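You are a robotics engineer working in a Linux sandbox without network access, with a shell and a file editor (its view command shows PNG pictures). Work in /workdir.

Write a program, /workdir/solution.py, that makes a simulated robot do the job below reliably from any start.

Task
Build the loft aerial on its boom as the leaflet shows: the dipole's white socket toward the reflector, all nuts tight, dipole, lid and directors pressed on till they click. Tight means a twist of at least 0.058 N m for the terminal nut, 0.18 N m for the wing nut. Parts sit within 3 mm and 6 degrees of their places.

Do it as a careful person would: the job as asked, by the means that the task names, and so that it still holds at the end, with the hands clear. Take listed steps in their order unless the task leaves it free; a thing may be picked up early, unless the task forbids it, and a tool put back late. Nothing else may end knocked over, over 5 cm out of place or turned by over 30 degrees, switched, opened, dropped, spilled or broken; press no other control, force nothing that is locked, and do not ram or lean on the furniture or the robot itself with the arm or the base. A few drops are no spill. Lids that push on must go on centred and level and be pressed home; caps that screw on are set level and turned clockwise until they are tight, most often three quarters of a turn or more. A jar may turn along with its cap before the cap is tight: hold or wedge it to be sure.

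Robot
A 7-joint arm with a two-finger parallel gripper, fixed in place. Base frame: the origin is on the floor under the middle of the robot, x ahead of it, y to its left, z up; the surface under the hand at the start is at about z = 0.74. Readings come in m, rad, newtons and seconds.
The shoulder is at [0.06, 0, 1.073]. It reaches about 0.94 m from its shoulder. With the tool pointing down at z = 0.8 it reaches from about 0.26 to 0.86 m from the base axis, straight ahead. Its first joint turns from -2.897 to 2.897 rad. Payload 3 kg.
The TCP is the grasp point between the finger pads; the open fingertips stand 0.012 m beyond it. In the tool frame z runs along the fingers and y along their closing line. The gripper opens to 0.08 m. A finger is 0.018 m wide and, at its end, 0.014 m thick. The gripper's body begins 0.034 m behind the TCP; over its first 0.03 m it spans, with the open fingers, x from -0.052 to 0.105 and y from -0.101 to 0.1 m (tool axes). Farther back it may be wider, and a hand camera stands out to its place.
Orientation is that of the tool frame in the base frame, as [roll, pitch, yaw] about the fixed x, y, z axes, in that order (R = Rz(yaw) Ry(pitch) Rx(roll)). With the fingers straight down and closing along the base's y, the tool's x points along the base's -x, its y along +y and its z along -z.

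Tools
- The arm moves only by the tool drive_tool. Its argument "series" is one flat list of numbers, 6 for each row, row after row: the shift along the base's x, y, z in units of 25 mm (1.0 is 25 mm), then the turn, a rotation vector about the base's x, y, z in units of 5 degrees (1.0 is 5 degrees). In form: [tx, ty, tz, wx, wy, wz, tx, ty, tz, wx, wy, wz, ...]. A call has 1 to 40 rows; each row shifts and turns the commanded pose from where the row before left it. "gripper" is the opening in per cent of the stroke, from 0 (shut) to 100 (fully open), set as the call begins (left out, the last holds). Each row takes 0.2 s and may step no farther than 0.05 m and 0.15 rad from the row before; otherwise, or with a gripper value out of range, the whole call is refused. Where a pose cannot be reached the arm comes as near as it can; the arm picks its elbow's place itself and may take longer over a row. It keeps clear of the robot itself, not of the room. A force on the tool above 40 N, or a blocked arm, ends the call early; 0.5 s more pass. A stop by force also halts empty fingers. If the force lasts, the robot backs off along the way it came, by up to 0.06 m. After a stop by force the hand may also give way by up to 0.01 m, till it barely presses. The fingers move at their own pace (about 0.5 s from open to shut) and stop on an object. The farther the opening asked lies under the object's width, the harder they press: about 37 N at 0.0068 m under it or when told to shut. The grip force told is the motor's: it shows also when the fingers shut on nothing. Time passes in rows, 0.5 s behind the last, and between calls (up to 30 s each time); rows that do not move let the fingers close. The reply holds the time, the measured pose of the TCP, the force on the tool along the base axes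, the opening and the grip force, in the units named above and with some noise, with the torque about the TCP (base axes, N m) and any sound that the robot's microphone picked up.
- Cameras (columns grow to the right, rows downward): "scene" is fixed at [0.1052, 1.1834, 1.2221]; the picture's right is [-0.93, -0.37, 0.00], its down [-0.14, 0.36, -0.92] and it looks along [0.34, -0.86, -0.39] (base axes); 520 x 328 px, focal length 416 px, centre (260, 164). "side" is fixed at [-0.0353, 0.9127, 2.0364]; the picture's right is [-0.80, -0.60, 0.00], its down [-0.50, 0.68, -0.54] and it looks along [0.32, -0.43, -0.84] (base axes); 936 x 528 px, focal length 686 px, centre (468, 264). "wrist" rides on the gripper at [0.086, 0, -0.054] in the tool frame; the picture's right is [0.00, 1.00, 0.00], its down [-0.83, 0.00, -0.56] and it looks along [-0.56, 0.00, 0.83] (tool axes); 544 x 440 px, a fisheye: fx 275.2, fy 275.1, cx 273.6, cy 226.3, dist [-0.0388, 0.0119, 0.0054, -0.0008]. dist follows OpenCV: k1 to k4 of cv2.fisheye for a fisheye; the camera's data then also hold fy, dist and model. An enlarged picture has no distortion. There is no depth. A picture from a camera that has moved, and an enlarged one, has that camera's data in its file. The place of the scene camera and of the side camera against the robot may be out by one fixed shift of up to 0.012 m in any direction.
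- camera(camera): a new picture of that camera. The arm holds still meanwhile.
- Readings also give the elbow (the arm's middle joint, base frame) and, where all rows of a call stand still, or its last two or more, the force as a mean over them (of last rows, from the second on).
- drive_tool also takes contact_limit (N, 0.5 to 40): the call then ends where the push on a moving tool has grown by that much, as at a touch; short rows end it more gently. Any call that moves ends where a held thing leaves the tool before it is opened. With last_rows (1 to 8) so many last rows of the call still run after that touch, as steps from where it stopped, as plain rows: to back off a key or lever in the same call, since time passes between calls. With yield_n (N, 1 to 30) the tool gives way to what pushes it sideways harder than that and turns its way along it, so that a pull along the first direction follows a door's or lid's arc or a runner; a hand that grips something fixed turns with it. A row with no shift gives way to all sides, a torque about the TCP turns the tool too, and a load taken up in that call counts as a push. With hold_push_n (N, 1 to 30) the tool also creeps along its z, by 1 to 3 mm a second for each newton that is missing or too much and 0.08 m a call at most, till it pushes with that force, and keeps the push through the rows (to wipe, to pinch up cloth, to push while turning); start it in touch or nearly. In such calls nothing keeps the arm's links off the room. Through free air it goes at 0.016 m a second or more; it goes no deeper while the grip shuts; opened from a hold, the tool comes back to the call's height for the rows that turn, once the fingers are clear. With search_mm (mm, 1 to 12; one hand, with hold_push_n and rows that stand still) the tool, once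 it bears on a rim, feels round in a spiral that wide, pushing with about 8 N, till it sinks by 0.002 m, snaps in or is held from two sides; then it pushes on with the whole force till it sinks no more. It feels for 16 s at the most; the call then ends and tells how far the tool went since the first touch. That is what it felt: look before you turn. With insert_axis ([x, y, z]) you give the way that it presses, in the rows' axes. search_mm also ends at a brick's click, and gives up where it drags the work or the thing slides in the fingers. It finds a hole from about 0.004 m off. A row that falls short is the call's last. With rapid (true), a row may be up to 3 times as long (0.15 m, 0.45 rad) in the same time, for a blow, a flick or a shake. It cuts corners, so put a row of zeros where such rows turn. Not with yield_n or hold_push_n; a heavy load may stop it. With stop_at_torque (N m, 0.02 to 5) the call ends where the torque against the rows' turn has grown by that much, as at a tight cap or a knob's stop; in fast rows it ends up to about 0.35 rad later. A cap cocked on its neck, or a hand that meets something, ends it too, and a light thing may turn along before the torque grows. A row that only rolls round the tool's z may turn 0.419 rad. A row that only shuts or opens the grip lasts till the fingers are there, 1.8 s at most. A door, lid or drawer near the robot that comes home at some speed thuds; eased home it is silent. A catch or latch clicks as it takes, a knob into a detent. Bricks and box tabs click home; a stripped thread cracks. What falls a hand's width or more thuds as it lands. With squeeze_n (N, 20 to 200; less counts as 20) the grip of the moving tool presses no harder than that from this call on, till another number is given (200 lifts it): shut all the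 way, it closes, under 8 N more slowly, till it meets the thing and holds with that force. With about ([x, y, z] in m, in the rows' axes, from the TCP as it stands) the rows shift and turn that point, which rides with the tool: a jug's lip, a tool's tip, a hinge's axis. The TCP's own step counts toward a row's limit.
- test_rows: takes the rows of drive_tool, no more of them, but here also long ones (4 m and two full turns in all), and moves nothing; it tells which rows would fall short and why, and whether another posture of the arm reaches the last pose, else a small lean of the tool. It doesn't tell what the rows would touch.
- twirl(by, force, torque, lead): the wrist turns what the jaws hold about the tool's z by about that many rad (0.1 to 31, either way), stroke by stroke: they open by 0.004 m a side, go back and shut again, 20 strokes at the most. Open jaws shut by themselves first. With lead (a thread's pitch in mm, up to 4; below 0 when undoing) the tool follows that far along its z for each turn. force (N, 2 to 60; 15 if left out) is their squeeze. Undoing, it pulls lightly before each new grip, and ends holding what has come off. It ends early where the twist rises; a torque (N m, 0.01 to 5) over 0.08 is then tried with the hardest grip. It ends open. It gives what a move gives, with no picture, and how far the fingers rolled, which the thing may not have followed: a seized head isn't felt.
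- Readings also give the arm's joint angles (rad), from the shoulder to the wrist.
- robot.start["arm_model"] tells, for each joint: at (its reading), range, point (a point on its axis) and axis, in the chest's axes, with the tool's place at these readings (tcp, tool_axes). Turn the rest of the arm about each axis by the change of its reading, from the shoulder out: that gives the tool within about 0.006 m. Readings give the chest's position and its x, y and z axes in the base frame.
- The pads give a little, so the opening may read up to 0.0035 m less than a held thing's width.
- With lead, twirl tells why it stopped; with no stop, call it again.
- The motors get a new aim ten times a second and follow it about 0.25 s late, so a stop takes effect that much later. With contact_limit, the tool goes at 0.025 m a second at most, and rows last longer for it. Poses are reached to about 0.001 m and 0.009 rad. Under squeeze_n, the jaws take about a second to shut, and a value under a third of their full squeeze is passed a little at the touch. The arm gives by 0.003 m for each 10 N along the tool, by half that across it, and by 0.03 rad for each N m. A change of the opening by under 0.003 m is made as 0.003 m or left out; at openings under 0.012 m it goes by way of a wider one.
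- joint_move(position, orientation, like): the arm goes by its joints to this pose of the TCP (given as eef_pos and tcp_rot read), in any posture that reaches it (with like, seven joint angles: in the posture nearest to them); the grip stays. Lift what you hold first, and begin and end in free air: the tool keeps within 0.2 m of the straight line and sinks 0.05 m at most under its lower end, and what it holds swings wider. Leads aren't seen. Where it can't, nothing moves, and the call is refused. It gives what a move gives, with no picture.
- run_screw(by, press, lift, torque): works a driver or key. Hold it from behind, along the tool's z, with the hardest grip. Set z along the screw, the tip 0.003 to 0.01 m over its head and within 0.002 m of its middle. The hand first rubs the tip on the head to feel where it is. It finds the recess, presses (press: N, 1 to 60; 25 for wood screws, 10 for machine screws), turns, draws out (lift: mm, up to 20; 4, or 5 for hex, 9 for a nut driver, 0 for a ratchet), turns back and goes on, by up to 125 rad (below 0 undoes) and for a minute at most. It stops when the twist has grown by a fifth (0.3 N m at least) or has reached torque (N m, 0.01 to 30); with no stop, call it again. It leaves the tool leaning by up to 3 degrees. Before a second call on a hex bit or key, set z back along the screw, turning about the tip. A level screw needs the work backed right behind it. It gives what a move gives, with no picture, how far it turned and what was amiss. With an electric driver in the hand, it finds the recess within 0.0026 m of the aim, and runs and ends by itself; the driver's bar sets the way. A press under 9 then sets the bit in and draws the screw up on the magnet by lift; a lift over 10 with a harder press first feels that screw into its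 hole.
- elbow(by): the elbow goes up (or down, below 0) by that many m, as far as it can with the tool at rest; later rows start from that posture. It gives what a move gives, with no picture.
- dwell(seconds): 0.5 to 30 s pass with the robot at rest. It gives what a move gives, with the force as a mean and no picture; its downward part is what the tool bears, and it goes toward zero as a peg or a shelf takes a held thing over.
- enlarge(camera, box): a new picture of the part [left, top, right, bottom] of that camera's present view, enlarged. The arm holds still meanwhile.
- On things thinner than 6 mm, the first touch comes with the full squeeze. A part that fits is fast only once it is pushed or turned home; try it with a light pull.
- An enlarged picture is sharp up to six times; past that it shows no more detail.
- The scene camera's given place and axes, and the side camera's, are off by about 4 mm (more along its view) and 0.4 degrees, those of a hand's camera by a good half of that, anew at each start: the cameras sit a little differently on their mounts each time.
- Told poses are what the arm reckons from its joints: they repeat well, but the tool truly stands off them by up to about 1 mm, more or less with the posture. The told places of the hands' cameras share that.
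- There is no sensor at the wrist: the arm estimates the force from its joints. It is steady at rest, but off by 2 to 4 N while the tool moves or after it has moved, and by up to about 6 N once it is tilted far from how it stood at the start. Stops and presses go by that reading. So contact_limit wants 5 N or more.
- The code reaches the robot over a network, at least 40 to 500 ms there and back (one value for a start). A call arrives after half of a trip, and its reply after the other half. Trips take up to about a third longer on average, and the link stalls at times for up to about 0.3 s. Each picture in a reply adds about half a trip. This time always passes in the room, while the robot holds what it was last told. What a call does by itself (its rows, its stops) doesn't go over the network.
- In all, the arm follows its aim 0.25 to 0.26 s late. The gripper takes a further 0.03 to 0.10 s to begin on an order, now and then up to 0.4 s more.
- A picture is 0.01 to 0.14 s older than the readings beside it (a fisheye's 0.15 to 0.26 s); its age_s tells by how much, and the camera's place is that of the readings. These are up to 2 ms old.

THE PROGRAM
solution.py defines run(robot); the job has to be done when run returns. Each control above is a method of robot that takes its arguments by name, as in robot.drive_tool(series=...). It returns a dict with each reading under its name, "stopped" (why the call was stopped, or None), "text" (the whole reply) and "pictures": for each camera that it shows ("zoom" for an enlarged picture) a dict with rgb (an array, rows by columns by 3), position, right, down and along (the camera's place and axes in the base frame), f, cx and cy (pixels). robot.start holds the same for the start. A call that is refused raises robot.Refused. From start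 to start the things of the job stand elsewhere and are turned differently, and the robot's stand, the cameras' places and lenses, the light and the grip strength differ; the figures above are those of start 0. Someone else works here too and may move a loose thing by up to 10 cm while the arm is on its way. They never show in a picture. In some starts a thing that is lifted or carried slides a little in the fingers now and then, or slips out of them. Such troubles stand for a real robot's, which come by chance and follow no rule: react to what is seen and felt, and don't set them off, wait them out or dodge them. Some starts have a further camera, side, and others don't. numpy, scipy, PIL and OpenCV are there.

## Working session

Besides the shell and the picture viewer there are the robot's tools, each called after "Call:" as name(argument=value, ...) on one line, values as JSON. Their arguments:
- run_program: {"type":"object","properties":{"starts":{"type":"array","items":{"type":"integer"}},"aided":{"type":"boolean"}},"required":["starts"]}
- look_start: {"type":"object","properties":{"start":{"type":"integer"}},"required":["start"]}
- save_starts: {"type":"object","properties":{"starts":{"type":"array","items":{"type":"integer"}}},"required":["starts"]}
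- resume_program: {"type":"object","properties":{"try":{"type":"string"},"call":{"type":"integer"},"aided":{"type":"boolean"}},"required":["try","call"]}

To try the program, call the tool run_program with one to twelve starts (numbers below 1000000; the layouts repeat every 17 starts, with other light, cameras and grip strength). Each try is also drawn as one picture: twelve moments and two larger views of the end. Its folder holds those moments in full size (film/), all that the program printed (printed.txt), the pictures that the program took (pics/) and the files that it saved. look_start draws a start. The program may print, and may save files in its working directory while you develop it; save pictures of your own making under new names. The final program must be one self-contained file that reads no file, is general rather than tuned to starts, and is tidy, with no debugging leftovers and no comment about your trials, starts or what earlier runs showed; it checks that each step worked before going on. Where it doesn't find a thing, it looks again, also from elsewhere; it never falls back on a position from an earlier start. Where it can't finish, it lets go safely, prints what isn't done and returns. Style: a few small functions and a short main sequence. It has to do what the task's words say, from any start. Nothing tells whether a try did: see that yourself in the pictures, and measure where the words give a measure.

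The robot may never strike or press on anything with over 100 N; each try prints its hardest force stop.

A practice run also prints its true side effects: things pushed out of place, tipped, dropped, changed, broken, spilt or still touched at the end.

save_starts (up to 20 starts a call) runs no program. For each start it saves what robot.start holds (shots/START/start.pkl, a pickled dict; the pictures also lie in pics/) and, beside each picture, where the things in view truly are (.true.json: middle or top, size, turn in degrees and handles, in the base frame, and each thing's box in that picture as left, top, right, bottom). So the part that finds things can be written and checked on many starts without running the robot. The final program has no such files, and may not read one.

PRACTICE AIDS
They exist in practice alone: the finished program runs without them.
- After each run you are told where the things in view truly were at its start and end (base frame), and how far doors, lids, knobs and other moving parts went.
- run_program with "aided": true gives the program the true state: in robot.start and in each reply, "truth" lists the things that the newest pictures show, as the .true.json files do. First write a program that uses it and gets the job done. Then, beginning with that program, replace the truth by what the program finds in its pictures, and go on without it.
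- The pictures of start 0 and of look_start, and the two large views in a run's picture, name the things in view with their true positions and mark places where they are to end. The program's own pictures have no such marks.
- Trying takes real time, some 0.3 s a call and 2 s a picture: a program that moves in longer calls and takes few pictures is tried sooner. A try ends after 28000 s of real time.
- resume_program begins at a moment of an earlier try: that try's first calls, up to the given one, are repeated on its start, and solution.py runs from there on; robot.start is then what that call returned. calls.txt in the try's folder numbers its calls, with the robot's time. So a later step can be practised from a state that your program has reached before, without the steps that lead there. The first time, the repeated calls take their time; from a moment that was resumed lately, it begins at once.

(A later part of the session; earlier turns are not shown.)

```bash
cd /workdir && ls && wc -l src/*.py dev/*.py && cat dev/build.sh dev/log.py dev/main.py dev/brief.sh
```

```text
__pycache__
dev
pics
runs
shots
solution.py
src
start0
tmp
   156 src/a_geom.py
   169 src/b_models.py
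   165 src/c_fit.py
   163 src/d_arm.py
   135 src/e_bench.py
   211 src/f_find.py
   229 src/g_plan.py
   143 src/h_handle.py
   171 src/i_mount.py
    66 src/j_main.py
    47 dev/base.py
    14 dev/cal0.py
    20 dev/cal1.py
    48 dev/cal2.py
    24 dev/cal3.py
    24 dev/cal4.py
    13 dev/cal5.py
    19 dev/cal6.py
    16 dev/cal7.py
    25 dev/col.py
    22 dev/e1.py
    28 dev/e2.py
    25 dev/e3.py
    12 dev/e4.py
    41 dev/e5.py
    40 dev/e6.py
    75 dev/e7.py
    10 dev/e8.py
     8 dev/fing0.py
    15 dev/fing1.py
    14 dev/fing2.py
     8 dev/leaf.py
    60 dev/log.py
    13 dev/main.py
    75 dev/mech.py
    13 dev/mkposes.py
    18 dev/mont.py
    28 dev/ortho.py
    12 dev/recal.py
    26 dev/shapefit.py
     3 dev/sub.py
    17 dev/t_boom.py
    20 dev/t_close.py
    11 dev/t_ik.py
     7 dev/t_p2.py
    19 dev/t_p3.py
    19 dev/t_p4.py
    48 dev/t_plan.py
    31 dev/t_survey.py
    53 dev/tools.py
    11 dev/tri.py
     7 dev/v1.py
  2647 total
#!/bin/bash
# build.sh main.py : joins the sources and a main part into solution.py
cd /workdir; cat src/[a-y]_*.py "$@" > solution.py; python3 -m py_compile solution.py && wc -l solution.py

import pickle, time, traceback
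LOG = open('log.txt', 'w')
VIEWS = []
def log(*a):
    print(*[np.round(np.asarray(x, float), 4).tolist() if isinstance(x, (np.ndarray, np.floating)) else (round(x, 4) if isinstance(x, float) else x) for x in a], file=LOG, flush=True)
class Kept:
    def __init__(s, v): s.__dict__.update({k: getattr(v, k) for k in ('rgb', 'f', 'centre', 'told', 'camera', 'tool', 'opening', 'tag', 'tc')})
_picture = Arm.picture
def picture(self, box):
    v = _picture(self, box); v.joints = self.joints; v.tag = ''; v.tc = self.table_colour; VIEWS.append(Kept(v)); return v
Arm.picture = picture
_call = Arm.call
SKIP = ('time','eef_pos','tcp_rot','contact_force','wrist_torque','gripper_width','grip_force','joint angles','elbow','chest position','chest axes',"joints allow a turn about the tool's z of",'truth','mean force')
NCALL = [0]
def call(self, name, **k):
    r = _call(self, name, **k)
    extra = [l for l in r['text'].split('\n') if l.split(':')[0] not in SKIP and l.strip()]
    kk = {a: (len(b) // 6 if a == 'series' else b) for a, b in k.items() if a not in ('position', 'orientation', 'like')}
    log('   >', r['time'], name, kk, 'p', r['eef_pos'], 'F', r['contact_force'], 'Tz', r['wrist_torque'][2], 'w', r['gripper_width'], r['grip_force'], r['stopped'] or '', extra or '')
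    return r
Arm.call = call
def dump(**more):
    keep = [dict(rgb=cv2.imencode('.png', v.rgb, [cv2.IMWRITE_PNG_COMPRESSION, 1])[1], f=v.f, centre=v.centre, told=v.told, camera=v.camera, tool=v.tool, opening=v.opening, tag=v.tag, tc=v.tc) for v in VIEWS]
    pickle.dump(dict(views=keep, **more), open('dump.pkl', 'wb'))

TRUTH = {}
LAST = []
CALLS = [0]
class Watch:
    def __init__(s, robot): s.robot = robot
    def __getattr__(s, k):
        f = getattr(s.robot, k)
        if not callable(f): return f
        def g(**a):
            r = f(**a); CALLS[0] += 1
            if k == 'enlarge':
                LAST[:] = r.get('truth') or []
                for x in LAST: TRUTH[(x['name'], tuple(x['centre']))] = x
            return r
        return g
watch = Watch
NAMES = {'red director': 'long director', 'yellow director': 'medium director', 'blue director': 'short director', 'lid': 'junction lid', 'dipole': 'folded dipole', 'reflector': 'reflector screen'}
def check(kind, T):
    c = apply(T, kind.middle); xs = [x for x in LAST if x['name'] == NAMES.get(kind.name, kind.name)]
    if not xs: return ''
    x = min(xs, key=lambda x: np.linalg.norm(c - x['centre']))
    return f"[true d {((c - x['centre']) * 1000).round(1).tolist()} tilt {x['tilt']} yaw {x['yaw']} vs {heading(np.cross(T[:3, 1], Z)) if kind not in (WING_NUT, TERMINAL_NUT) else heading(T[:3, 0]):.1f}]"
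def save_state(arm, bench, name):
    pickle.dump(dict(boom=bench.boom, leaflet=bench.leaflet, parts=[(p.pose, p.mounted) for p in bench.parts], kin=arm.kinematics.__dict__, lens={k: v for k, v in arm.lens.items()},
                     told_mount=arm.told_mount, correction=arm.correction, tc=arm.table_colour, calls=CALLS[0]), open(f'state_{name}.pkl', 'wb'))
    log('STATE', name, 'calls', CALLS[0], 'views', len(VIEWS))
def load_state(robot, path):
    S = pickle.load(open(path, 'rb')); arm = Arm.__new__(Arm); arm.robot, arm.reading = robot, robot.start
    arm.kinematics = Kinematics.__new__(Kinematics); arm.kinematics.__dict__.update(S['kin'])
    arm.aim, arm.lens, arm.told_mount, arm.correction, arm.table_colour = arm.tool, S['lens'], S['told_mount'], S['correction'], S['tc']
    arm.snaps = 0
    bench = Bench(S['boom']); bench.leaflet = S['leaflet']; CALLS[0] = S['calls']
    for p, (T, m) in zip(bench.parts, S['parts']): p.pose, p.mounted = T, m
    return arm, bench
_run, _do_step = run, do_step
def do_step(arm, bench, part):
    k = bench.parts.index(part)
    save_state(arm, bench, f's{k}'); log('==== STEP', k, part.kind.name, 't', arm.reading['time'])
    _do_step(arm, bench, part)
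def run(robot):
    robot = watch(robot)
    try:
        _run(robot)
    except Exception:
        log(traceback.format_exc()); print('EXCEPTION')
    log('END calls', CALLS[0])
    dump()
#!/bin/bash
# brief.sh RUN : the log without calls, numbers shortened
grep -v '^   >' /workdir/runs/*$1*/log.txt | grep -vE "   try|SWING|STATE" | sed -E 's/([0-9]\.[0-9]{2})[0-9]+/\1/g; s/ director//g; s/terminal nut/tnut/g; s/matching //g; s/true d //' | cut -c1-${2:-170}
```

```bash
cd /workdir && cat src/a_geom.py src/b_models.py
```

```text
"""Builds the loft aerial on its boom, in the order of the leaflet.

Every part has a small solid model. Parts are found by their colours in pictures of the hand's
camera and measured by fitting the model's edges, on the table and again between the fingers.
Grasps are chosen by testing a model of hand and arm against the models of all that was found.
"""
import contextlib
import functools
import itertools
import re

import cv2
import numpy as np
from scipy.spatial import ConvexHull, cKDTree
from scipy.spatial.transform import Rotation

MM = 0.001
X, Y, Z = np.eye(3)


# ---------------------------------------------------------------- poses (4 x 4 matrices)

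def shift(x=0.0, y=0.0, z=0.0):
    T = np.eye(4)
    T[:3, 3] = x, y, z
    return T


def turn(axis, degrees):
    T = np.eye(4)
    T[:3, :3] = Rotation.from_rotvec(np.radians(degrees) * np.asarray(axis, float)).as_matrix()
    return T


def nudge(step):
    """The pose given by a shift and a rotation vector."""
    T = shift(*step[:3])
    T[:3, :3] = Rotation.from_rotvec(step[3:6]).as_matrix()
    return T


def inv(T):
    out = np.eye(4)
    out[:3, :3] = T[:3, :3].T
    out[:3, 3] = -T[:3, :3].T @ T[:3, 3]
    return out


def apply(T, points):
    return np.asarray(points, float) @ T[:3, :3].T + T[:3, 3]


def rotvec(T):
    return Rotation.from_matrix(T[:3, :3]).as_rotvec()


def gap(A, B):
    """Distance (m) and angle (degrees) between two poses."""
    return np.linalg.norm(A[:3, 3] - B[:3, 3]), np.degrees(np.linalg.norm(rotvec(inv(A) @ B)))


def heading(v):
    return np.degrees(np.arctan2(v[1], v[0]))


def wrap(degrees):
    return (degrees + 180) % 360 - 180


def pointing_down(point, yaw, lean=0.0):
    """A tool pose. At yaw 0 the camera is on the -x side; a positive lean lowers the camera."""
    return shift(*point) @ turn(Z, yaw) @ turn(Y, 180 - lean)


# ---------------------------------------------------------------- solid models

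def box(x, y, z):
    return np.array(list(itertools.product(x, y, z)), float)


def rod(a, b, radius, sides=32):
    a, b = np.array(a, float), np.array(b, float)
    u = np.cross(b - a, X if abs((b - a)[0]) < 0.9 * np.linalg.norm(b - a) else Z)
    v = np.cross(b - a, u)
    angles = np.linspace(0, 2 * np.pi, sides, endpoint=False)[:, None]
    ring = np.cos(angles) * u / np.linalg.norm(u) + np.sin(angles) * v / np.linalg.norm(v)
    return np.vstack([a + radius * ring, b + radius * ring])


def post(x, y, z, radius):
    return rod((x, y, z[0]), (x, y, z[1]), radius)


def plate(outline, y):
    """A flat solid with this outline in x and z."""
    return np.array([(x, side, z) for x, z in outline for side in y], float)


class Shape:
    """A union of convex solids, each given as (colour, corner points in mm)."""

    def __init__(self, solids, spacing=1.0):
        self.colours = np.array([colour for colour, _ in solids])
        self.solids = [points * MM for _, points in solids]
        self.corners = np.vstack(self.solids)
        self.low, self.high = self.corners.min(0), self.corners.max(0)
        hulls = [ConvexHull(points) for points in self.solids]
        planes = [np.unique(hull.equations.round(7), axis=0) for hull in hulls]
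        self.planes = np.vstack(planes)
        self.first_plane = np.cumsum([0] + [len(p) for p in planes[:-1]])
        edges = [edge_points(hull, spacing * MM) for hull in hulls]
        self.points, self.tangents, self.face_a, self.face_b = np.vstack(edges).transpose(1, 0, 2)
        self.edge_colours = np.repeat(self.colours, [len(e) for e in edges])
        self.sharp = (self.face_a * self.face_b).sum(1) < 0.85
        grain = max(4, 4 * spacing) * MM
        surface = np.vstack([self.corners, self.points] + [face_points(hull, 0.7 * grain) for hull in hulls])
        self.cloud = surface[np.unique((surface / grain).round(), axis=0, return_index=True)[1]]

    def clearance(self, points, most):
        """How far the nearest of the points stays outside, up to a most."""
        for axis in (2, 0, 1):
            points = points[(points[:, axis] > self.low[axis] - most) & (points[:, axis] < self.high[axis] + most)]
        heights = points @ self.planes[:, :3].T + self.planes[:, 3]
        return np.maximum.reduceat(heights, self.first_plane, axis=1).min(initial=most)

    def hides(self, points, eye, margin=-0.05 * MM):
        """For each point, whether the shape lies between it and the eye."""
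        near = (points @ self.planes[:, :3].T + self.planes[:, 3] - margin).astype(np.float32)
        slope = (self.planes[:, :3] @ eye + self.planes[:, 3] - margin).astype(np.float32) - near
        crossing = -near / np.where(slope == 0, 1e-12, slope)
        enter = np.maximum.reduceat(np.where(slope < 0, crossing, 0), self.first_plane, axis=1)
        leave = np.minimum.reduceat(np.where(slope >= 0, crossing, 1), self.first_plane, axis=1)
        return (np.maximum(enter, 0) < np.minimum(leave, 1)).any(1)


def edge_points(hull, spacing):
    """Points along a hull's edges, each with its tangent and the normals on both sides."""
    found, run = [], 0.0
    normals = hull.equations[:, :3]
    for i, neighbours in enumerate(hull.neighbors):
        for k, j in enumerate(neighbours):
            if j > i and normals[i] @ normals[j] < 0.99999:
                a, b = hull.points[np.delete(hull.simplices[i], k)]
                length = np.linalg.norm(b - a)
                run += length / spacing
                count, run = int(run), run % 1
                found += [(a + (b - a) * (n + 0.5) / count, (b - a) / length, normals[i], normals[j])
                          for n in range(count)]
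    return np.array(found).reshape(-1, 4, 3)


def face_points(hull, spacing):
    triangles = hull.points[hull.simplices]
    areas = np.linalg.norm(np.cross(triangles[:, 1] - triangles[:, 0], triangles[:, 2] - triangles[:, 0]), axis=1)
    triangles = np.repeat(triangles, (areas / spacing ** 2).astype(int), axis=0)
    return np.einsum("ni,nij->nj", np.random.default_rng(0).dirichlet(np.ones(3), len(triangles)), triangles)


# ---------------------------------------------------------------- the aerial, the leaflet and the hand (mm)

SIDES = (-1, 1)
LOOKS_LIKE = {"black": "light", "yellow": "gold"}
TABLE_Z, BOOM_HEIGHT = 0.7404, 0.08
DIPOLE_X, TERMINAL_Y = 80, 19
DIRECTOR_X = (140, 190, 240, 290, 340, 390, 440)


def boom_shape():
    """Origin at the foot of the stud, x toward the directors."""
    solids = [("light", box((-58.5, 454.5), (-7.3, 7.3), (-14.8, 0))), ("light", post(0, 0, (-1, 10.5), 3))]
    solids += [("black", box(x, (-7.5, 7.5), (-15, 0.1))) for x in ((-61, -58.5), (454.5, 457))]
    solids += [("light", post(x, 0, (-1, 4.3), 2.5)) for x in (DIPOLE_X,) + DIRECTOR_X]
    for x in (39.5, 364.5):
        solids += [("foot", box((x - 19.6, x + 19.6), (-34.6, 34.6), (-80, -75.6))),
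                   ("foot", post(x, 0, (-76, -15), 11))]
    return Shape(solids, 1.5)


def reflector_shape():
    """Origin under the bracket's hole, where it rests on the boom."""
    solids = [("light", box((-43, 17), (-9.7, 9.7), (0, 2))), ("hole", post(0, 0, (1.9, 2.05), 3.9))]
    solids += [("mirror", box((-44.8, -42.8), (-120, 120), (z, z + 9.8))) for z in (20.2, 40.2)]
    solids += [("mirror", box((-44.8, -42.8), (-22, 22), (0, 50)))]
    for s in SIDES:
        solids += [("mirror", box((-43, 17), (7.8 * s, 9.7 * s), (-12, 1))),
                   ("light", box((-43, -17.3), (12 * s, 120 * s), (-40, -38.4)))]
        solids += [("mirror", box((-44.8, -42.8), (12 * s, 120 * s), (z, z + 9.8))) for z in (-40, -19.9, 0.1)]
        solids += [("mirror", box((-44.8, -42.8), (a * s, b * s), (-40, 50))) for a, b in ((9, 22), (111, 120))]
    return Shape(solids, 1.5)


def wing_nut_shape():
    wing = np.array([(6.4, 1.1), (11.5, 3.3), (17.1, 12), (16, 17.7), (11.5, 17.9), (6.4, 9.7)])
    return Shape([("gold", post(0, 0, (0, 9.2), 6.9))]
                 + [("gold", plate(wing * (s, 1), (-1.5, 1.5))) for s in SIDES], 0.5)


def dipole_shape():
    """Origin where it rests on the boom; the socket points along -x."""
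    solids = [("black", box((-23.8, 23.8), (-34.8, 34.8), (0, 12))),
              ("black", box((-21.7, 21.7), (-32.7, 32.7), (11, 15))), ("light", rod((-23, 0, 7), (-38, 0, 7), 5))]
    arc = [(16 * np.cos(a), 102 + 16 * np.sin(a)) for a in np.linspace(0, np.pi, 5)]
    for s in SIDES:
        solids += [("black", box((-20, 20), (7.8 * s, 11 * s), (-12, 1))),
                   ("gold", post(0, TERMINAL_Y * s, (14, 24), 2)),
                   ("tube", rod((16 * s, -102, 8), (16 * s, 102, 8), 4, sides=8))]
        solids += [("tube", rod((a[0], s * a[1], 8), (b[0], s * b[1], 8), 4, sides=8)) for a, b in zip(arc, arc[1:])]
    return Shape(solids, 1.0)


def board_shape():
    solids = [("green", box((-16, 16), (-28, 28), (0, 1.6))), ("coil", box((-7, 7), (-5, 5), (1, 13.6)))]
    return Shape(solids + [("hole", post(0, TERMINAL_Y * s, (1.5, 1.65), 2.85)) for s in SIDES], 0.7)


def terminal_nut_shape():
    return Shape([("gold", post(0, 0, (0, 5), 5.1)), ("gold", post(0, 0, (3.8, 18.2), 7.1)),
                  ("hole", post(0, 0, (18.1, 18.25), 2.2))], 0.5)


def lid_shape():
    return Shape([("light", box((-23.8, 23.8), (-34.8, 34.8), (0, 30)))], 1.0)


def director_shape(colour, length):
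    """Origin where it rests on the boom; the rod lies along y."""
    solids = [(colour, box((-9.9, 9.9), (-11.9, 11.9), (0, 16.7)))]
    solids += [(colour, box((-9.9, 9.9), (7.9 * s, 11.9 * s), (-12, 0))) for s in SIDES]
    for s in SIDES:
        joint = (0, s * (length / 2 - 4), 10.8)
        solids += [("tube", rod((0, 11 * s, 10.8), joint, 4, sides=8)), (colour, rod(joint, (0, s * length / 2, 10.8), 4.5, sides=12))]
    return Shape(solids, 0.8)


def leaflet_shape():
    """Origin in the middle of its lower edge; it leans back along x."""
    return Shape([("paper", plate(((0, 0), (1, 4), (147, 269), (149, 268), (3, 0)), (-210, 210))),
                  ("prop", plate(((10, 0), (135, 240), (193, 0)), (-170, 170)))], 3.0)


def finger_shape():
    """What the camera sees of a finger, with its pad's face at y = 0."""
    return Shape([("pad", box((-8.65, 8.65), (-0.3, 9.1), (-7.5, 7.5))),
                  ("finger", box((-8.65, 8.65), (9.1, 14), (-7.5, 7.5))),
                  ("shank", np.vstack([box((-8.65, 8.65), (8, 15), (-7.5,)), box((-10, 10), (19, 33), (-27,))]))], 0.4)


@functools.lru_cache(maxsize=None)
def hand_shape(opening, seen=False):
    """The room that the hand takes up, in the tool's frame, or just what of it the camera sees."""
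    y, solids = opening / 2, [box((-21, 21), (-103, 103), (-50, -34.5))]
    for s in SIDES:
        solids += [box((-9, 9), (s * y, s * (y + 15)), (-7.5, 9 if seen else 12)),
                   np.vstack([box((-9, 9), (s * y, s * (y + 15)), (-4,)),
                              box((-10, 10), (s * (y + 8), s * (y + (32 if seen else 25.5))), (-22, -34))])]
    if not seen:
        solids += [box((-32, 32), (-104, 104), (-115, -50)), box((-52, 52), (-90, 90), (-165, -115)),
                   plate(((94, -47), (115, -76), (95, -90), (73, -61)), (-16, 16)),
                   box((30, 90), (-8, 8), (-105, -68)), box((-53, -30), (-30, 30), (-90, -43))]
    return Shape([("hand", solid) for solid in solids], 20.0)


BOOM, LEAFLET, FINGER = boom_shape(), leaflet_shape(), finger_shape()


class Hold:
    """A place for the TCP on a part and the axis that the fingers close along. A firm hold serves
    for mounting. To clear the table, the hand may take it higher by its slack."""

    def __init__(self, point, axis, width, firm=False, slack=4):
        self.point, self.axis, self.width = np.array(point) * MM, axis, width * MM
        self.firm, self.slack = firm, slack * MM

    def span(self, twist):
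        """The opening at which fingers that are askew by a twist first touch."""
        return (self.width + 0.018 * abs(np.sin(np.radians(twist)))) / np.cos(np.radians(twist))


class Kind:
    """A kind of part. Its rests are the ways it can lie on a table, the first being upright; its
    twins are the turns about its own upright that leave it the same."""

    def __init__(self, name, shape, colour, holds=(), tips=(), twins=(0, 180)):
        self.name, self.shape, self.colour, self.holds = name, shape, colour, holds
        self.twins = [turn(Z, angle) for angle in twins]
        self.middle = (shape.low + shape.high) / 2
        self.radius = np.linalg.norm(shape.corners - self.middle, axis=1).max()
        self.rests = [self.resting(T) for T in (np.eye(4), *tips)]

    def resting(self, T):
        """The turned part with its middle over the origin and its lowest point at z = 0."""
        return shift(*-apply(T, self.middle)[:2], -apply(T, self.shape.corners)[:, 2].min()) @ T


def director_kind(colour, length):
    holds = [Hold((0, 0, z), X, 19.8, firm=True) for z in (13, 23)]
    holds += [Hold((13.5 * s, 0, 3.6), Y, 23.8, slack=2) for s in SIDES] + [Hold((0, 0, -4.5), Y, 23.8, slack=6)]
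    holds += [Hold((0, y * s, 10.8), axis, 8, slack=6) for y in (25, 42, length / 2 - 6) for s in SIDES for axis in (X, Z)]
    return Kind(f"{colour} director", director_shape(colour, length), LOOKS_LIKE.get(colour, colour), holds, [turn(Y, 90)])


REFLECTOR = Kind("reflector", reflector_shape(), "light", twins=(0,), holds=[
    Hold((-43.8, 0, 38), X, 2, firm=True), Hold((0, 0, -4), Y, 19.4), *(Hold((-43.8, 45 * s, 45), X, 2) for s in SIDES)])
WING_NUT = Kind("wing nut", wing_nut_shape(), "gold", tips=[turn(X, 90)], holds=[
    Hold((0, 0, 15.5), Y, 13.8, firm=True), Hold((0, 0, 14.5), X, 34.2, slack=9.5), Hold((0, 0, 6.6), Z, 13.3, slack=9.5)])
DIPOLE = Kind("dipole", dipole_shape(), "light", twins=(0,), holds=[
    Hold((0, 0, 10), Y, 69.6, firm=True), Hold((-35, 0, 7), Y, 10), Hold((-40, 0, 9), Y, 10),
    *(Hold((0, y * s, 8), X, width) for y, width in ((22, 47.6), (48, 40), (70, 40), (92, 40)) for s in SIDES)])
BOARD = Kind("matching board", board_shape(), "green", holds=[
    Hold((0, 0, 15), X, 14, firm=True), Hold((0, 0, 17), Y, 10)])
TERMINAL_NUT = Kind("terminal nut", terminal_nut_shape(), "gold", tips=[turn(X, 90)], twins=range(0, 360, 30), holds=[
    *(Hold((0, 0, 24.7), turn(Z, angle)[:3, 0], 14, firm=True) for angle in range(0, 180, 30)),
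    Hold((0, 0, 11), X, 14, slack=9.5), Hold((0, 0, 9), Z, 18, slack=9.5)])
LID = Kind("lid", lid_shape(), "light", holds=[
    Hold((0, 0, 22), X, 47.6, firm=True), Hold((0, 0, 22), Y, 69.6), *(Hold((0, 22 * s, 22), X, 47.6) for s in SIDES)])
LONG, MEDIUM, SHORT = director_kind("red", 170), director_kind("yellow", 150), director_kind("blue", 130)
KINDS = (REFLECTOR, WING_NUT, DIPOLE, BOARD, TERMINAL_NUT, LID, LONG, MEDIUM, SHORT)
LOOK_ALIKES = ((LONG,), (SHORT,), (BOARD,), (MEDIUM, WING_NUT, TERMINAL_NUT), (LID, DIPOLE, REFLECTOR))
SHEET = Kind("leaflet", LEAFLET, "paper", twins=(0,))

# The leaflet's steps: each kind with its seat in the boom's frame.
STEPS = [(kind, shift(*np.array(seat) * MM)) for kind, seat in (
    (REFLECTOR, (0, 0, 0)), (WING_NUT, (0, 0, 2)), (DIPOLE, (DIPOLE_X, 0, 0)), (BOARD, (DIPOLE_X, 0, 16)),
    *((TERMINAL_NUT, (DIPOLE_X, TERMINAL_Y * s, 17.6)) for s in SIDES), (LID, (DIPOLE_X, 0, 12)),
    *zip([LONG] * 2 + [MEDIUM] * 2 + [SHORT] * 3, [(x, 0, 0) for x in DIRECTOR_X]))]
```

```bash
cd /workdir && cat src/c_fit.py src/d_arm.py
```

```text
# ---------------------------------------------------------------- pictures

COLOURS = ("light", "paper", "gold", "red", "blue", "green")
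VAGUE = ("tube", "coil", "prop", "shank", "hand")


def ramp(value, start, end):
    return np.clip((value - start) / (end - start), 0, 1)


def colour_maps(rgb, table_colour):
    """How much each pixel looks like each of COLOURS, judged by its hue against the table's."""
    red, green, blue = np.moveaxis(np.log(rgb + 8) - np.log(table_colour + 8), -1, 0)
    u, v = red - green, blue - green
    greyer, yellower = 0.62 * v - 0.79 * u, -0.62 * u - 0.79 * v
    light = ramp(greyer, 0.06, 0.13) * ramp(greyer, 0.36, 0.28) * ramp(np.abs(yellower), 0.12, 0.07)
    white = ramp(np.minimum(red, blue), 0.4, 0.65) * ramp(yellower, 0.11, 0.06)
    paper = cv2.morphologyEx(ramp(green - np.median(green), 0.3, 0.6), cv2.MORPH_CLOSE, np.ones((15, 15)))
    return np.dstack([np.maximum(light, white), paper, ramp(yellower, 0.04, 0.11) * ramp(u, -0.26, -0.2),
                      ramp(u, 0.12, 0.28) * ramp(v, -0.3, -0.2), ramp(v, 0.2, 0.3),
                      ramp(u, -0.25, -0.4) * ramp(v, 0.1, 0.03)]).astype(np.float32)


class View:
    """An enlarged (undistorted) picture of the hand's camera with the poses that go with it."""

    def __init__(self, picture, tool, opening, table_colour=None):
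        self.rgb, self.tool, self.opening = picture["rgb"], tool, opening
        self.f, self.centre = picture["f"], np.array([picture["cx"], picture["cy"]]) - 0.5
        self.camera = self.told = camera_pose(picture)
        self.smooth = cv2.GaussianBlur(self.rgb.astype(np.float32), (0, 0), 0.9)
        self.middle_colour = np.median(self.smooth[::4, ::4], axis=(0, 1))
        self.colours = colour_maps(self.smooth, self.middle_colour if table_colour is None else table_colour)
        self.layers = np.dstack([self.smooth, 100 * self.colour("gold"), 100 * self.colour("paper")]).astype(np.float32)

    eye = property(lambda self: self.camera[:3, 3])

    def colour(self, name):
        return self.colours[..., COLOURS.index(name)]

    def project(self, points):
        q = apply(inv(self.camera), points)
        return self.centre + self.f * q[..., :2] / np.maximum(q[..., 2:], 1e-3)

    def shows(self, pixels, border=3):
        return ((pixels > border) & (pixels < np.array(self.rgb.shape[1::-1]) - 1 - border)).all(-1)

    def fingers(self):
        return [(FINGER, self.tool @ turn(Z, a) @ shift(y=self.opening / 2)) for a in (0, 180)]

    def hand(self):
        return [(hand_shape(round(self.opening / MM), seen=True), self.tool)]

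    def top_view(self, image, frame, cells):
        """An image of this view laid onto the plane z = 0 of a frame (rows y, columns x)."""
        grid = np.stack(np.meshgrid(cells, cells, [0.0]), -1)[:, :, 0]
        return cv2.remap(image, self.project(apply(frame, grid)).astype(np.float32), None, cv2.INTER_LINEAR)

    def uncovered(self, things, margin=2):
        """1 where the picture shows none of the things, else 0."""
        mask = np.ones(self.rgb.shape[:2], np.float32)
        for shape, T in things:
            for solid in shape.solids:
                points = apply(T, solid)
                if apply(inv(self.camera), points)[:, 2].max() > 0.01:
                    fill(mask, self.project(points), 0)
        return cv2.erode(mask, np.ones((2 * margin + 1,) * 2))


def fill(image, pixels, value):
    cv2.fillConvexPoly(image, cv2.convexHull((np.clip(pixels, -3e4, 3e4) * 8).astype(np.int32)), value, shift=3)


def camera_pose(picture):
    T = shift(*picture["position"])
    T[:3, :3] = Rotation.from_matrix(np.column_stack([picture[k] for k in ("right", "down", "along")])).as_matrix()
    return T


# ---------------------------------------------------------------- fitting models to a picture's edges

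def outline(view, shape, T, blockers, limit=500):
    """Indices of the shape's edge points that the view shows. Of brass only the rim counts."""
    eye = apply(inv(T), view.eye)
    sight = eye - shape.points
    front_a, front_b = (shape.face_a * sight).sum(1) > 0, (shape.face_b * sight).sum(1) > 0
    crease = shape.sharp & front_a & (shape.edge_colours != "gold")
    index = np.flatnonzero(((front_a != front_b) | crease) & ~np.isin(shape.edge_colours, VAGUE))
    index = index[view.shows(view.project(apply(T, shape.points[index])))]
    index = index[::len(index) // (3 * limit) + 1]
    index = index[~shape.hides(shape.points[index], eye)]
    index = index[np.unique(view.project(apply(T, shape.points[index])) // 4, axis=0, return_index=True)[1]]
    for other, pose in blockers:
        local = apply(inv(pose) @ T, shape.points[index])
        index = index[~other.hides(local, apply(inv(pose), view.eye), 0.5 * MM)]
    return index


class Edges:
    """The steps in brightness or colour found across each visible model edge, within three widths."""

    def __init__(self, view, shape, T, blockers, width):
        index = outline(view, shape, T, blockers)
        self.points = shape.points[index]
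        self.pixels = view.project(apply(T, self.points))
        along = view.project(apply(T, self.points + 0.1 * MM * shape.tangents[index])) - self.pixels
        along /= np.linalg.norm(along, axis=1, keepdims=True) + 1e-9
        self.normals = along[:, ::-1] * (1, -1)
        self.offsets = self.strengths = np.zeros((0, 1))
        self.width = 1.0
        if len(index):
            self.width = max(1.0, width * view.f / np.median(np.linalg.norm(apply(T, self.points) - view.eye, axis=1)))
            reach = int(3 * self.width) + 2
            gold, paper = (shape.edge_colours[index] == name for name in ("gold", "paper"))
            layers = np.column_stack([~(gold | paper)] * 3 + [gold, paper])[:, None]
            self.search(view, along, np.arange(-reach, reach + 1), layers)

    def search(self, view, along, steps, layers):
        line = self.pixels[:, None] + steps[:, None] * self.normals[:, None]
        profile = layers * sum(cv2.remap(view.layers, (line + k * along[:, None]).astype(np.float32), None,
                                         cv2.INTER_LINEAR, borderMode=cv2.BORDER_REPLICATE) for k in (-2, 0, 2)) / 3
        slope = np.linalg.norm(profile[:, 2:] - profile[:, :-2], axis=2)
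        before, here, after = slope[:, :-2], slope[:, 1:-1], slope[:, 2:]
        peak = (here > before) & (here >= after)
        self.offsets = steps[2:-2] + peak * 0.5 * (after - before) / (np.abs(2 * here - before - after) + 1e-6)
        contrast = (here / (profile[:, 2:-2].sum(2) / 3 + np.where(layers[..., 0], 40, 150))) ** 2
        self.strengths = peak * contrast / (contrast + 0.15 ** 2)

    def misfit(self, view, T):
        """How far each edge point has moved across its edge, in widths."""
        return ((view.project(apply(T, self.points)) - self.pixels) * self.normals).sum(1) / self.width

    def match(self, misfit):
        """The way to the likeliest step from each edge point, and how far to trust it."""
        way = self.offsets / self.width - misfit[:, None]
        weight = self.strengths * np.exp(-0.5 * way ** 2)
        total = weight.sum(1)
        return (weight * way).sum(1) / (total + 1e-9), total / (total + 0.25)


def fit(scene, spread, widths, start=0.0):
    """Finds the parameters for which scene(parameters), a list of (view, shape, pose, blockers),
    lies best on the pictures' edges, looking for them within ever smaller widths (mm). Returns them
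    with the share of edge points that found an edge."""
    spread = np.asarray(spread, float)
    values = np.zeros(len(spread)) + start
    for width in widths:
        edges = [Edges(*item, width * MM) for item in scene(values)]

        def misfits(at):
            return [e.misfit(view, T) for e, (view, _, T, _) in zip(edges, scene(at))]

        here = np.concatenate(misfits(values))
        if len(here) < 10:
            return values, 0.0
        slopes = np.column_stack([(np.concatenate(misfits(values + 0.01 * step)) - here) / 0.01
                                  for step in np.diag(spread)])
        for _ in range(6):
            way, trust = np.hstack([e.match(m) for e, m in zip(edges, misfits(values))])
            weighted = slopes.T * trust / 9
            values = values + spread * np.linalg.solve(weighted @ slopes + np.eye(len(spread)),
                                                       weighted @ way - values / spread)
    return values, float(np.mean(trust > 0.4))


# ---------------------------------------------------------------- the arm

class Trouble(Exception):
    """Something did not go as planned."""


class Kinematics:
    """Works on many postures at once; poses are in the base frame."""

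    def __init__(self, start):
        model = start["arm_model"]
        chest = np.array(start["chest position"])
        self.at, self.axes = np.array(model["at"]), np.array(model["axis"])
        self.axes /= np.linalg.norm(self.axes, axis=1, keepdims=True)
        self.low, self.high = np.array(model["range"]).T
        self.points = np.array(model["point"]) + chest
        self.tool = told_pose(start)
        self.cross = np.cross(np.eye(3), self.axes[:, None])

    def forward(self, q):
        """Tool poses, and each joint's axis and a point on it."""
        R, p, axes, points = np.tile(np.eye(3), (len(q), 1, 1)), np.zeros((len(q), 3)), [], []
        for angle, axis, point, K in zip((q - self.at).T[:, :, None, None], self.axes, self.points, self.cross):
            axes.append(R @ axis)
            points.append(R @ point + p)
            R = R @ (np.eye(3) + np.sin(angle) * K + (1 - np.cos(angle)) * (K @ K))
            p = points[-1] - R @ point
        T = np.tile(np.eye(4), (len(q), 1, 1))
        T[:, :3, :3], T[:, :3, 3] = R, p
        return T @ self.tool, np.stack(axes, 1), np.stack(points, 1)

    def solve(self, goals, q, steps, ease=0.0):
        """Moves postures q toward the goals by least joint motion, as the arm itself does; with
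        ease, also toward an upright elbow and the middle of the ranges. Tells which arrived."""
        q = np.array(q, float)
        for step in range(steps + 1):
            T, axes, points = self.forward(q)
            spin = Rotation.from_matrix(goals[:, :3, :3] @ T[:, :3, :3].transpose(0, 2, 1)).as_rotvec()
            error = np.hstack([goals[:, :3, 3] - T[:, :3, 3], 0.3 * spin])
            if step == steps:
                return q, np.linalg.norm(error, axis=1) < 1.5 * MM
            J = np.concatenate([np.cross(axes, T[:, None, :3, 3] - points), 0.3 * axes], 2)
            drift = -ease * (step < steps - 5) * self.strain_slope(q)
            wanted = error - np.einsum("nji,nj->ni", J, drift)
            move = J @ np.linalg.solve(J.transpose(0, 2, 1) @ J + 1e-4 * np.eye(6), wanted[:, :, None])
            move = move[:, :, 0] + drift
            q += move / np.maximum(1, np.abs(move).max(1, keepdims=True) / 0.4)
            q = np.clip(q, self.low + 0.03, self.high - 0.03)

    def strain(self, q):
        """Grows toward the joints' limits, a stretched elbow and a straight wrist."""
        near_limit = np.maximum(0, 1 - np.minimum(q - self.low, self.high - q) / 0.4).sum(1)
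        return 3 * near_limit + 3 * np.maximum(0, 1 - q[:, 3]) + 3 * np.maximum(0, 0.4 - q[:, 5])

    def strain_slope(self, q):
        spent = (2 * q - self.low - self.high) / (self.high - self.low)
        return 2 * spent ** 7 + q * (0, 0, 0.6, 0, 0.1, 0, 0)

    def postures(self, goals):
        """An easy posture for each goal, and whether it reaches it."""
        bearing = np.arctan2(goals[:, 1, 3], goals[:, 0, 3] - self.points[0, 0])
        q = np.outer(bearing, np.eye(7)[0]) + (0, 0.3, 0, 2.0, 0, 0.9, 0)
        q[:, 6] = bearing - np.arctan2(-goals[:, 0, 1], goals[:, 1, 1])
        middle = (self.low[6] + self.high[6]) / 2
        q[:, 6] = np.clip((q[:, 6] - middle + np.pi) % (2 * np.pi) - np.pi + middle, self.low[6], self.high[6])
        return self.solve(goals, q, 30, ease=0.3)


def told_pose(reading):
    T = shift(*reading["eef_pos"])
    T[:3, :3] = Rotation.from_euler("xyz", reading["tcp_rot"]).as_matrix()
    return T


def between(A, B, step=0.04, degrees=7.0):
    """Poses on the straight way from A (left out) to B."""
    distance, angle = gap(A, B)
    count = int(max(1, np.ceil(distance / step), np.ceil(angle / degrees)))
    way = np.r_[B[:3, 3] - A[:3, 3], rotvec(B @ inv(A))]
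    return [shift(*(A[:3, 3] + k * way[:3])) @ nudge(np.r_[0, 0, 0, k * way[3:]]) @ shift(*-A[:3, 3]) @ A
            for k in np.arange(1, count + 1) / count]


class Arm:
    """The robot's calls in terms of poses."""

    def __init__(self, robot):
        self.robot, self.reading = robot, robot.start
        self.kinematics = Kinematics(robot.start)
        self.aim = self.tool
        self.lens = robot.start["pictures"]["wrist"]
        self.told_mount = inv(self.tool) @ camera_pose(self.lens)
        self.correction, self.table_colour, self.snaps = np.eye(4), None, 0

    tool = property(lambda self: told_pose(self.reading))
    joints = property(lambda self: np.array(self.reading["joint angles"]))
    opening = property(lambda self: self.reading["gripper_width"])
    mount = property(lambda self: self.told_mount @ self.correction)

    def call(self, name, **arguments):
        try:
            self.reading = getattr(self.robot, name)(**arguments)
        except self.robot.Refused as refusal:
            raise Trouble(f"the robot refused a move ({refusal})") from refusal
        self.aim = self.tool
        self.snaps += bool(re.search(r"heard:.*(snap|click)", self.reading["text"]))
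        return self.reading

    def drive(self, poses, rest=0, **options):
        """Runs rows through the poses, then rows that stand still. True if nothing stopped it."""
        poses = [self.aim] + list(poses)
        rows = [np.r_[(b - a)[:3, 3] / 0.025, np.degrees(rotvec(b @ inv(a))) / 5] for a, b in zip(poses, poses[1:])]
        rows += [np.zeros(6)] * rest
        for first in range(0, len(rows), 40):
            reading = self.call("drive_tool", series=np.ravel(rows[first:first + 40]).tolist(), **options)
            if reading["stopped"] or "out of reach" in reading["text"]:
                return False
        if gap(self.tool, poses[-1])[0] < 1.5 * MM:
            self.aim = poses[-1]
        return True

    def move(self, *goals, step=0.04, degrees=7.0, **options):
        stops = (self.aim,) + goals
        return self.drive([T for a, b in zip(stops, stops[1:]) for T in between(a, b, step, degrees)], **options)

    def settle(self, goal, point=(0, 0, 0), within=0.35 * MM, **options):
        """Goes to a nearby pose and trims away, at a point of the tool, what the joints' coarse steps leave over."""
        free = self.move(goal, step=0.01, **options)
        for _ in range(3):
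            error = apply(goal, point) - apply(self.tool, point)
            if not free or (np.linalg.norm(error[:2]) < within and abs(error[2]) < 2 * within):
                break
            free = self.move(shift(*0.7 * error) @ self.aim, **options)
        return free

    def grip(self, opening, **options):
        self.drive([], rest=4, gripper=float(np.clip(opening / 0.08 * 100, 0, 100)), **options)

    def swing(self, goal, posture):
        """Goes by the joints, to the posture nearest to the one given."""
        self.call("joint_move", position=goal[:3, 3].tolist(), like=posture.tolist(),
                  orientation=Rotation.from_matrix(goal[:3, :3]).as_euler("xyz").tolist())

    def picture(self, box):
        zoom = self.robot.enlarge(camera="wrist", box=[int(v) for v in box])["pictures"]["zoom"]
        view = View(zoom, camera_pose(zoom) @ inv(self.told_mount), self.opening, self.table_colour)
        view.camera = view.told @ self.correction
        return view

    def look(self, points, margin=0.01):
        """An enlarged picture that takes in the points."""
        q = apply(inv(self.tool @ self.mount), np.atleast_2d(points))
        off_axis = np.hypot(q[:, 0], q[:, 1]) + 1e-9
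        angle = np.arctan2(off_axis, q[:, 2])
        radius = self.lens["f"] * angle * np.polyval(np.r_[self.lens["dist"][::-1], 1], angle ** 2)
        pixels = q[:, :2] * (radius / off_axis)[:, None] + (self.lens["cx"], self.lens["cy"])
        low, high = pixels.min(0), pixels.max(0)
        half = np.maximum((high - low) / 2 + margin * self.lens["f"] / np.linalg.norm(q, axis=1).mean(), 40)
        size = np.array(self.lens["rgb"].shape[1::-1])
        middle = np.clip((low + high) / 2, 80, size - 80)
        return self.picture(np.r_[np.maximum(middle - half, 30), np.minimum(middle + half, size - 30)])
```

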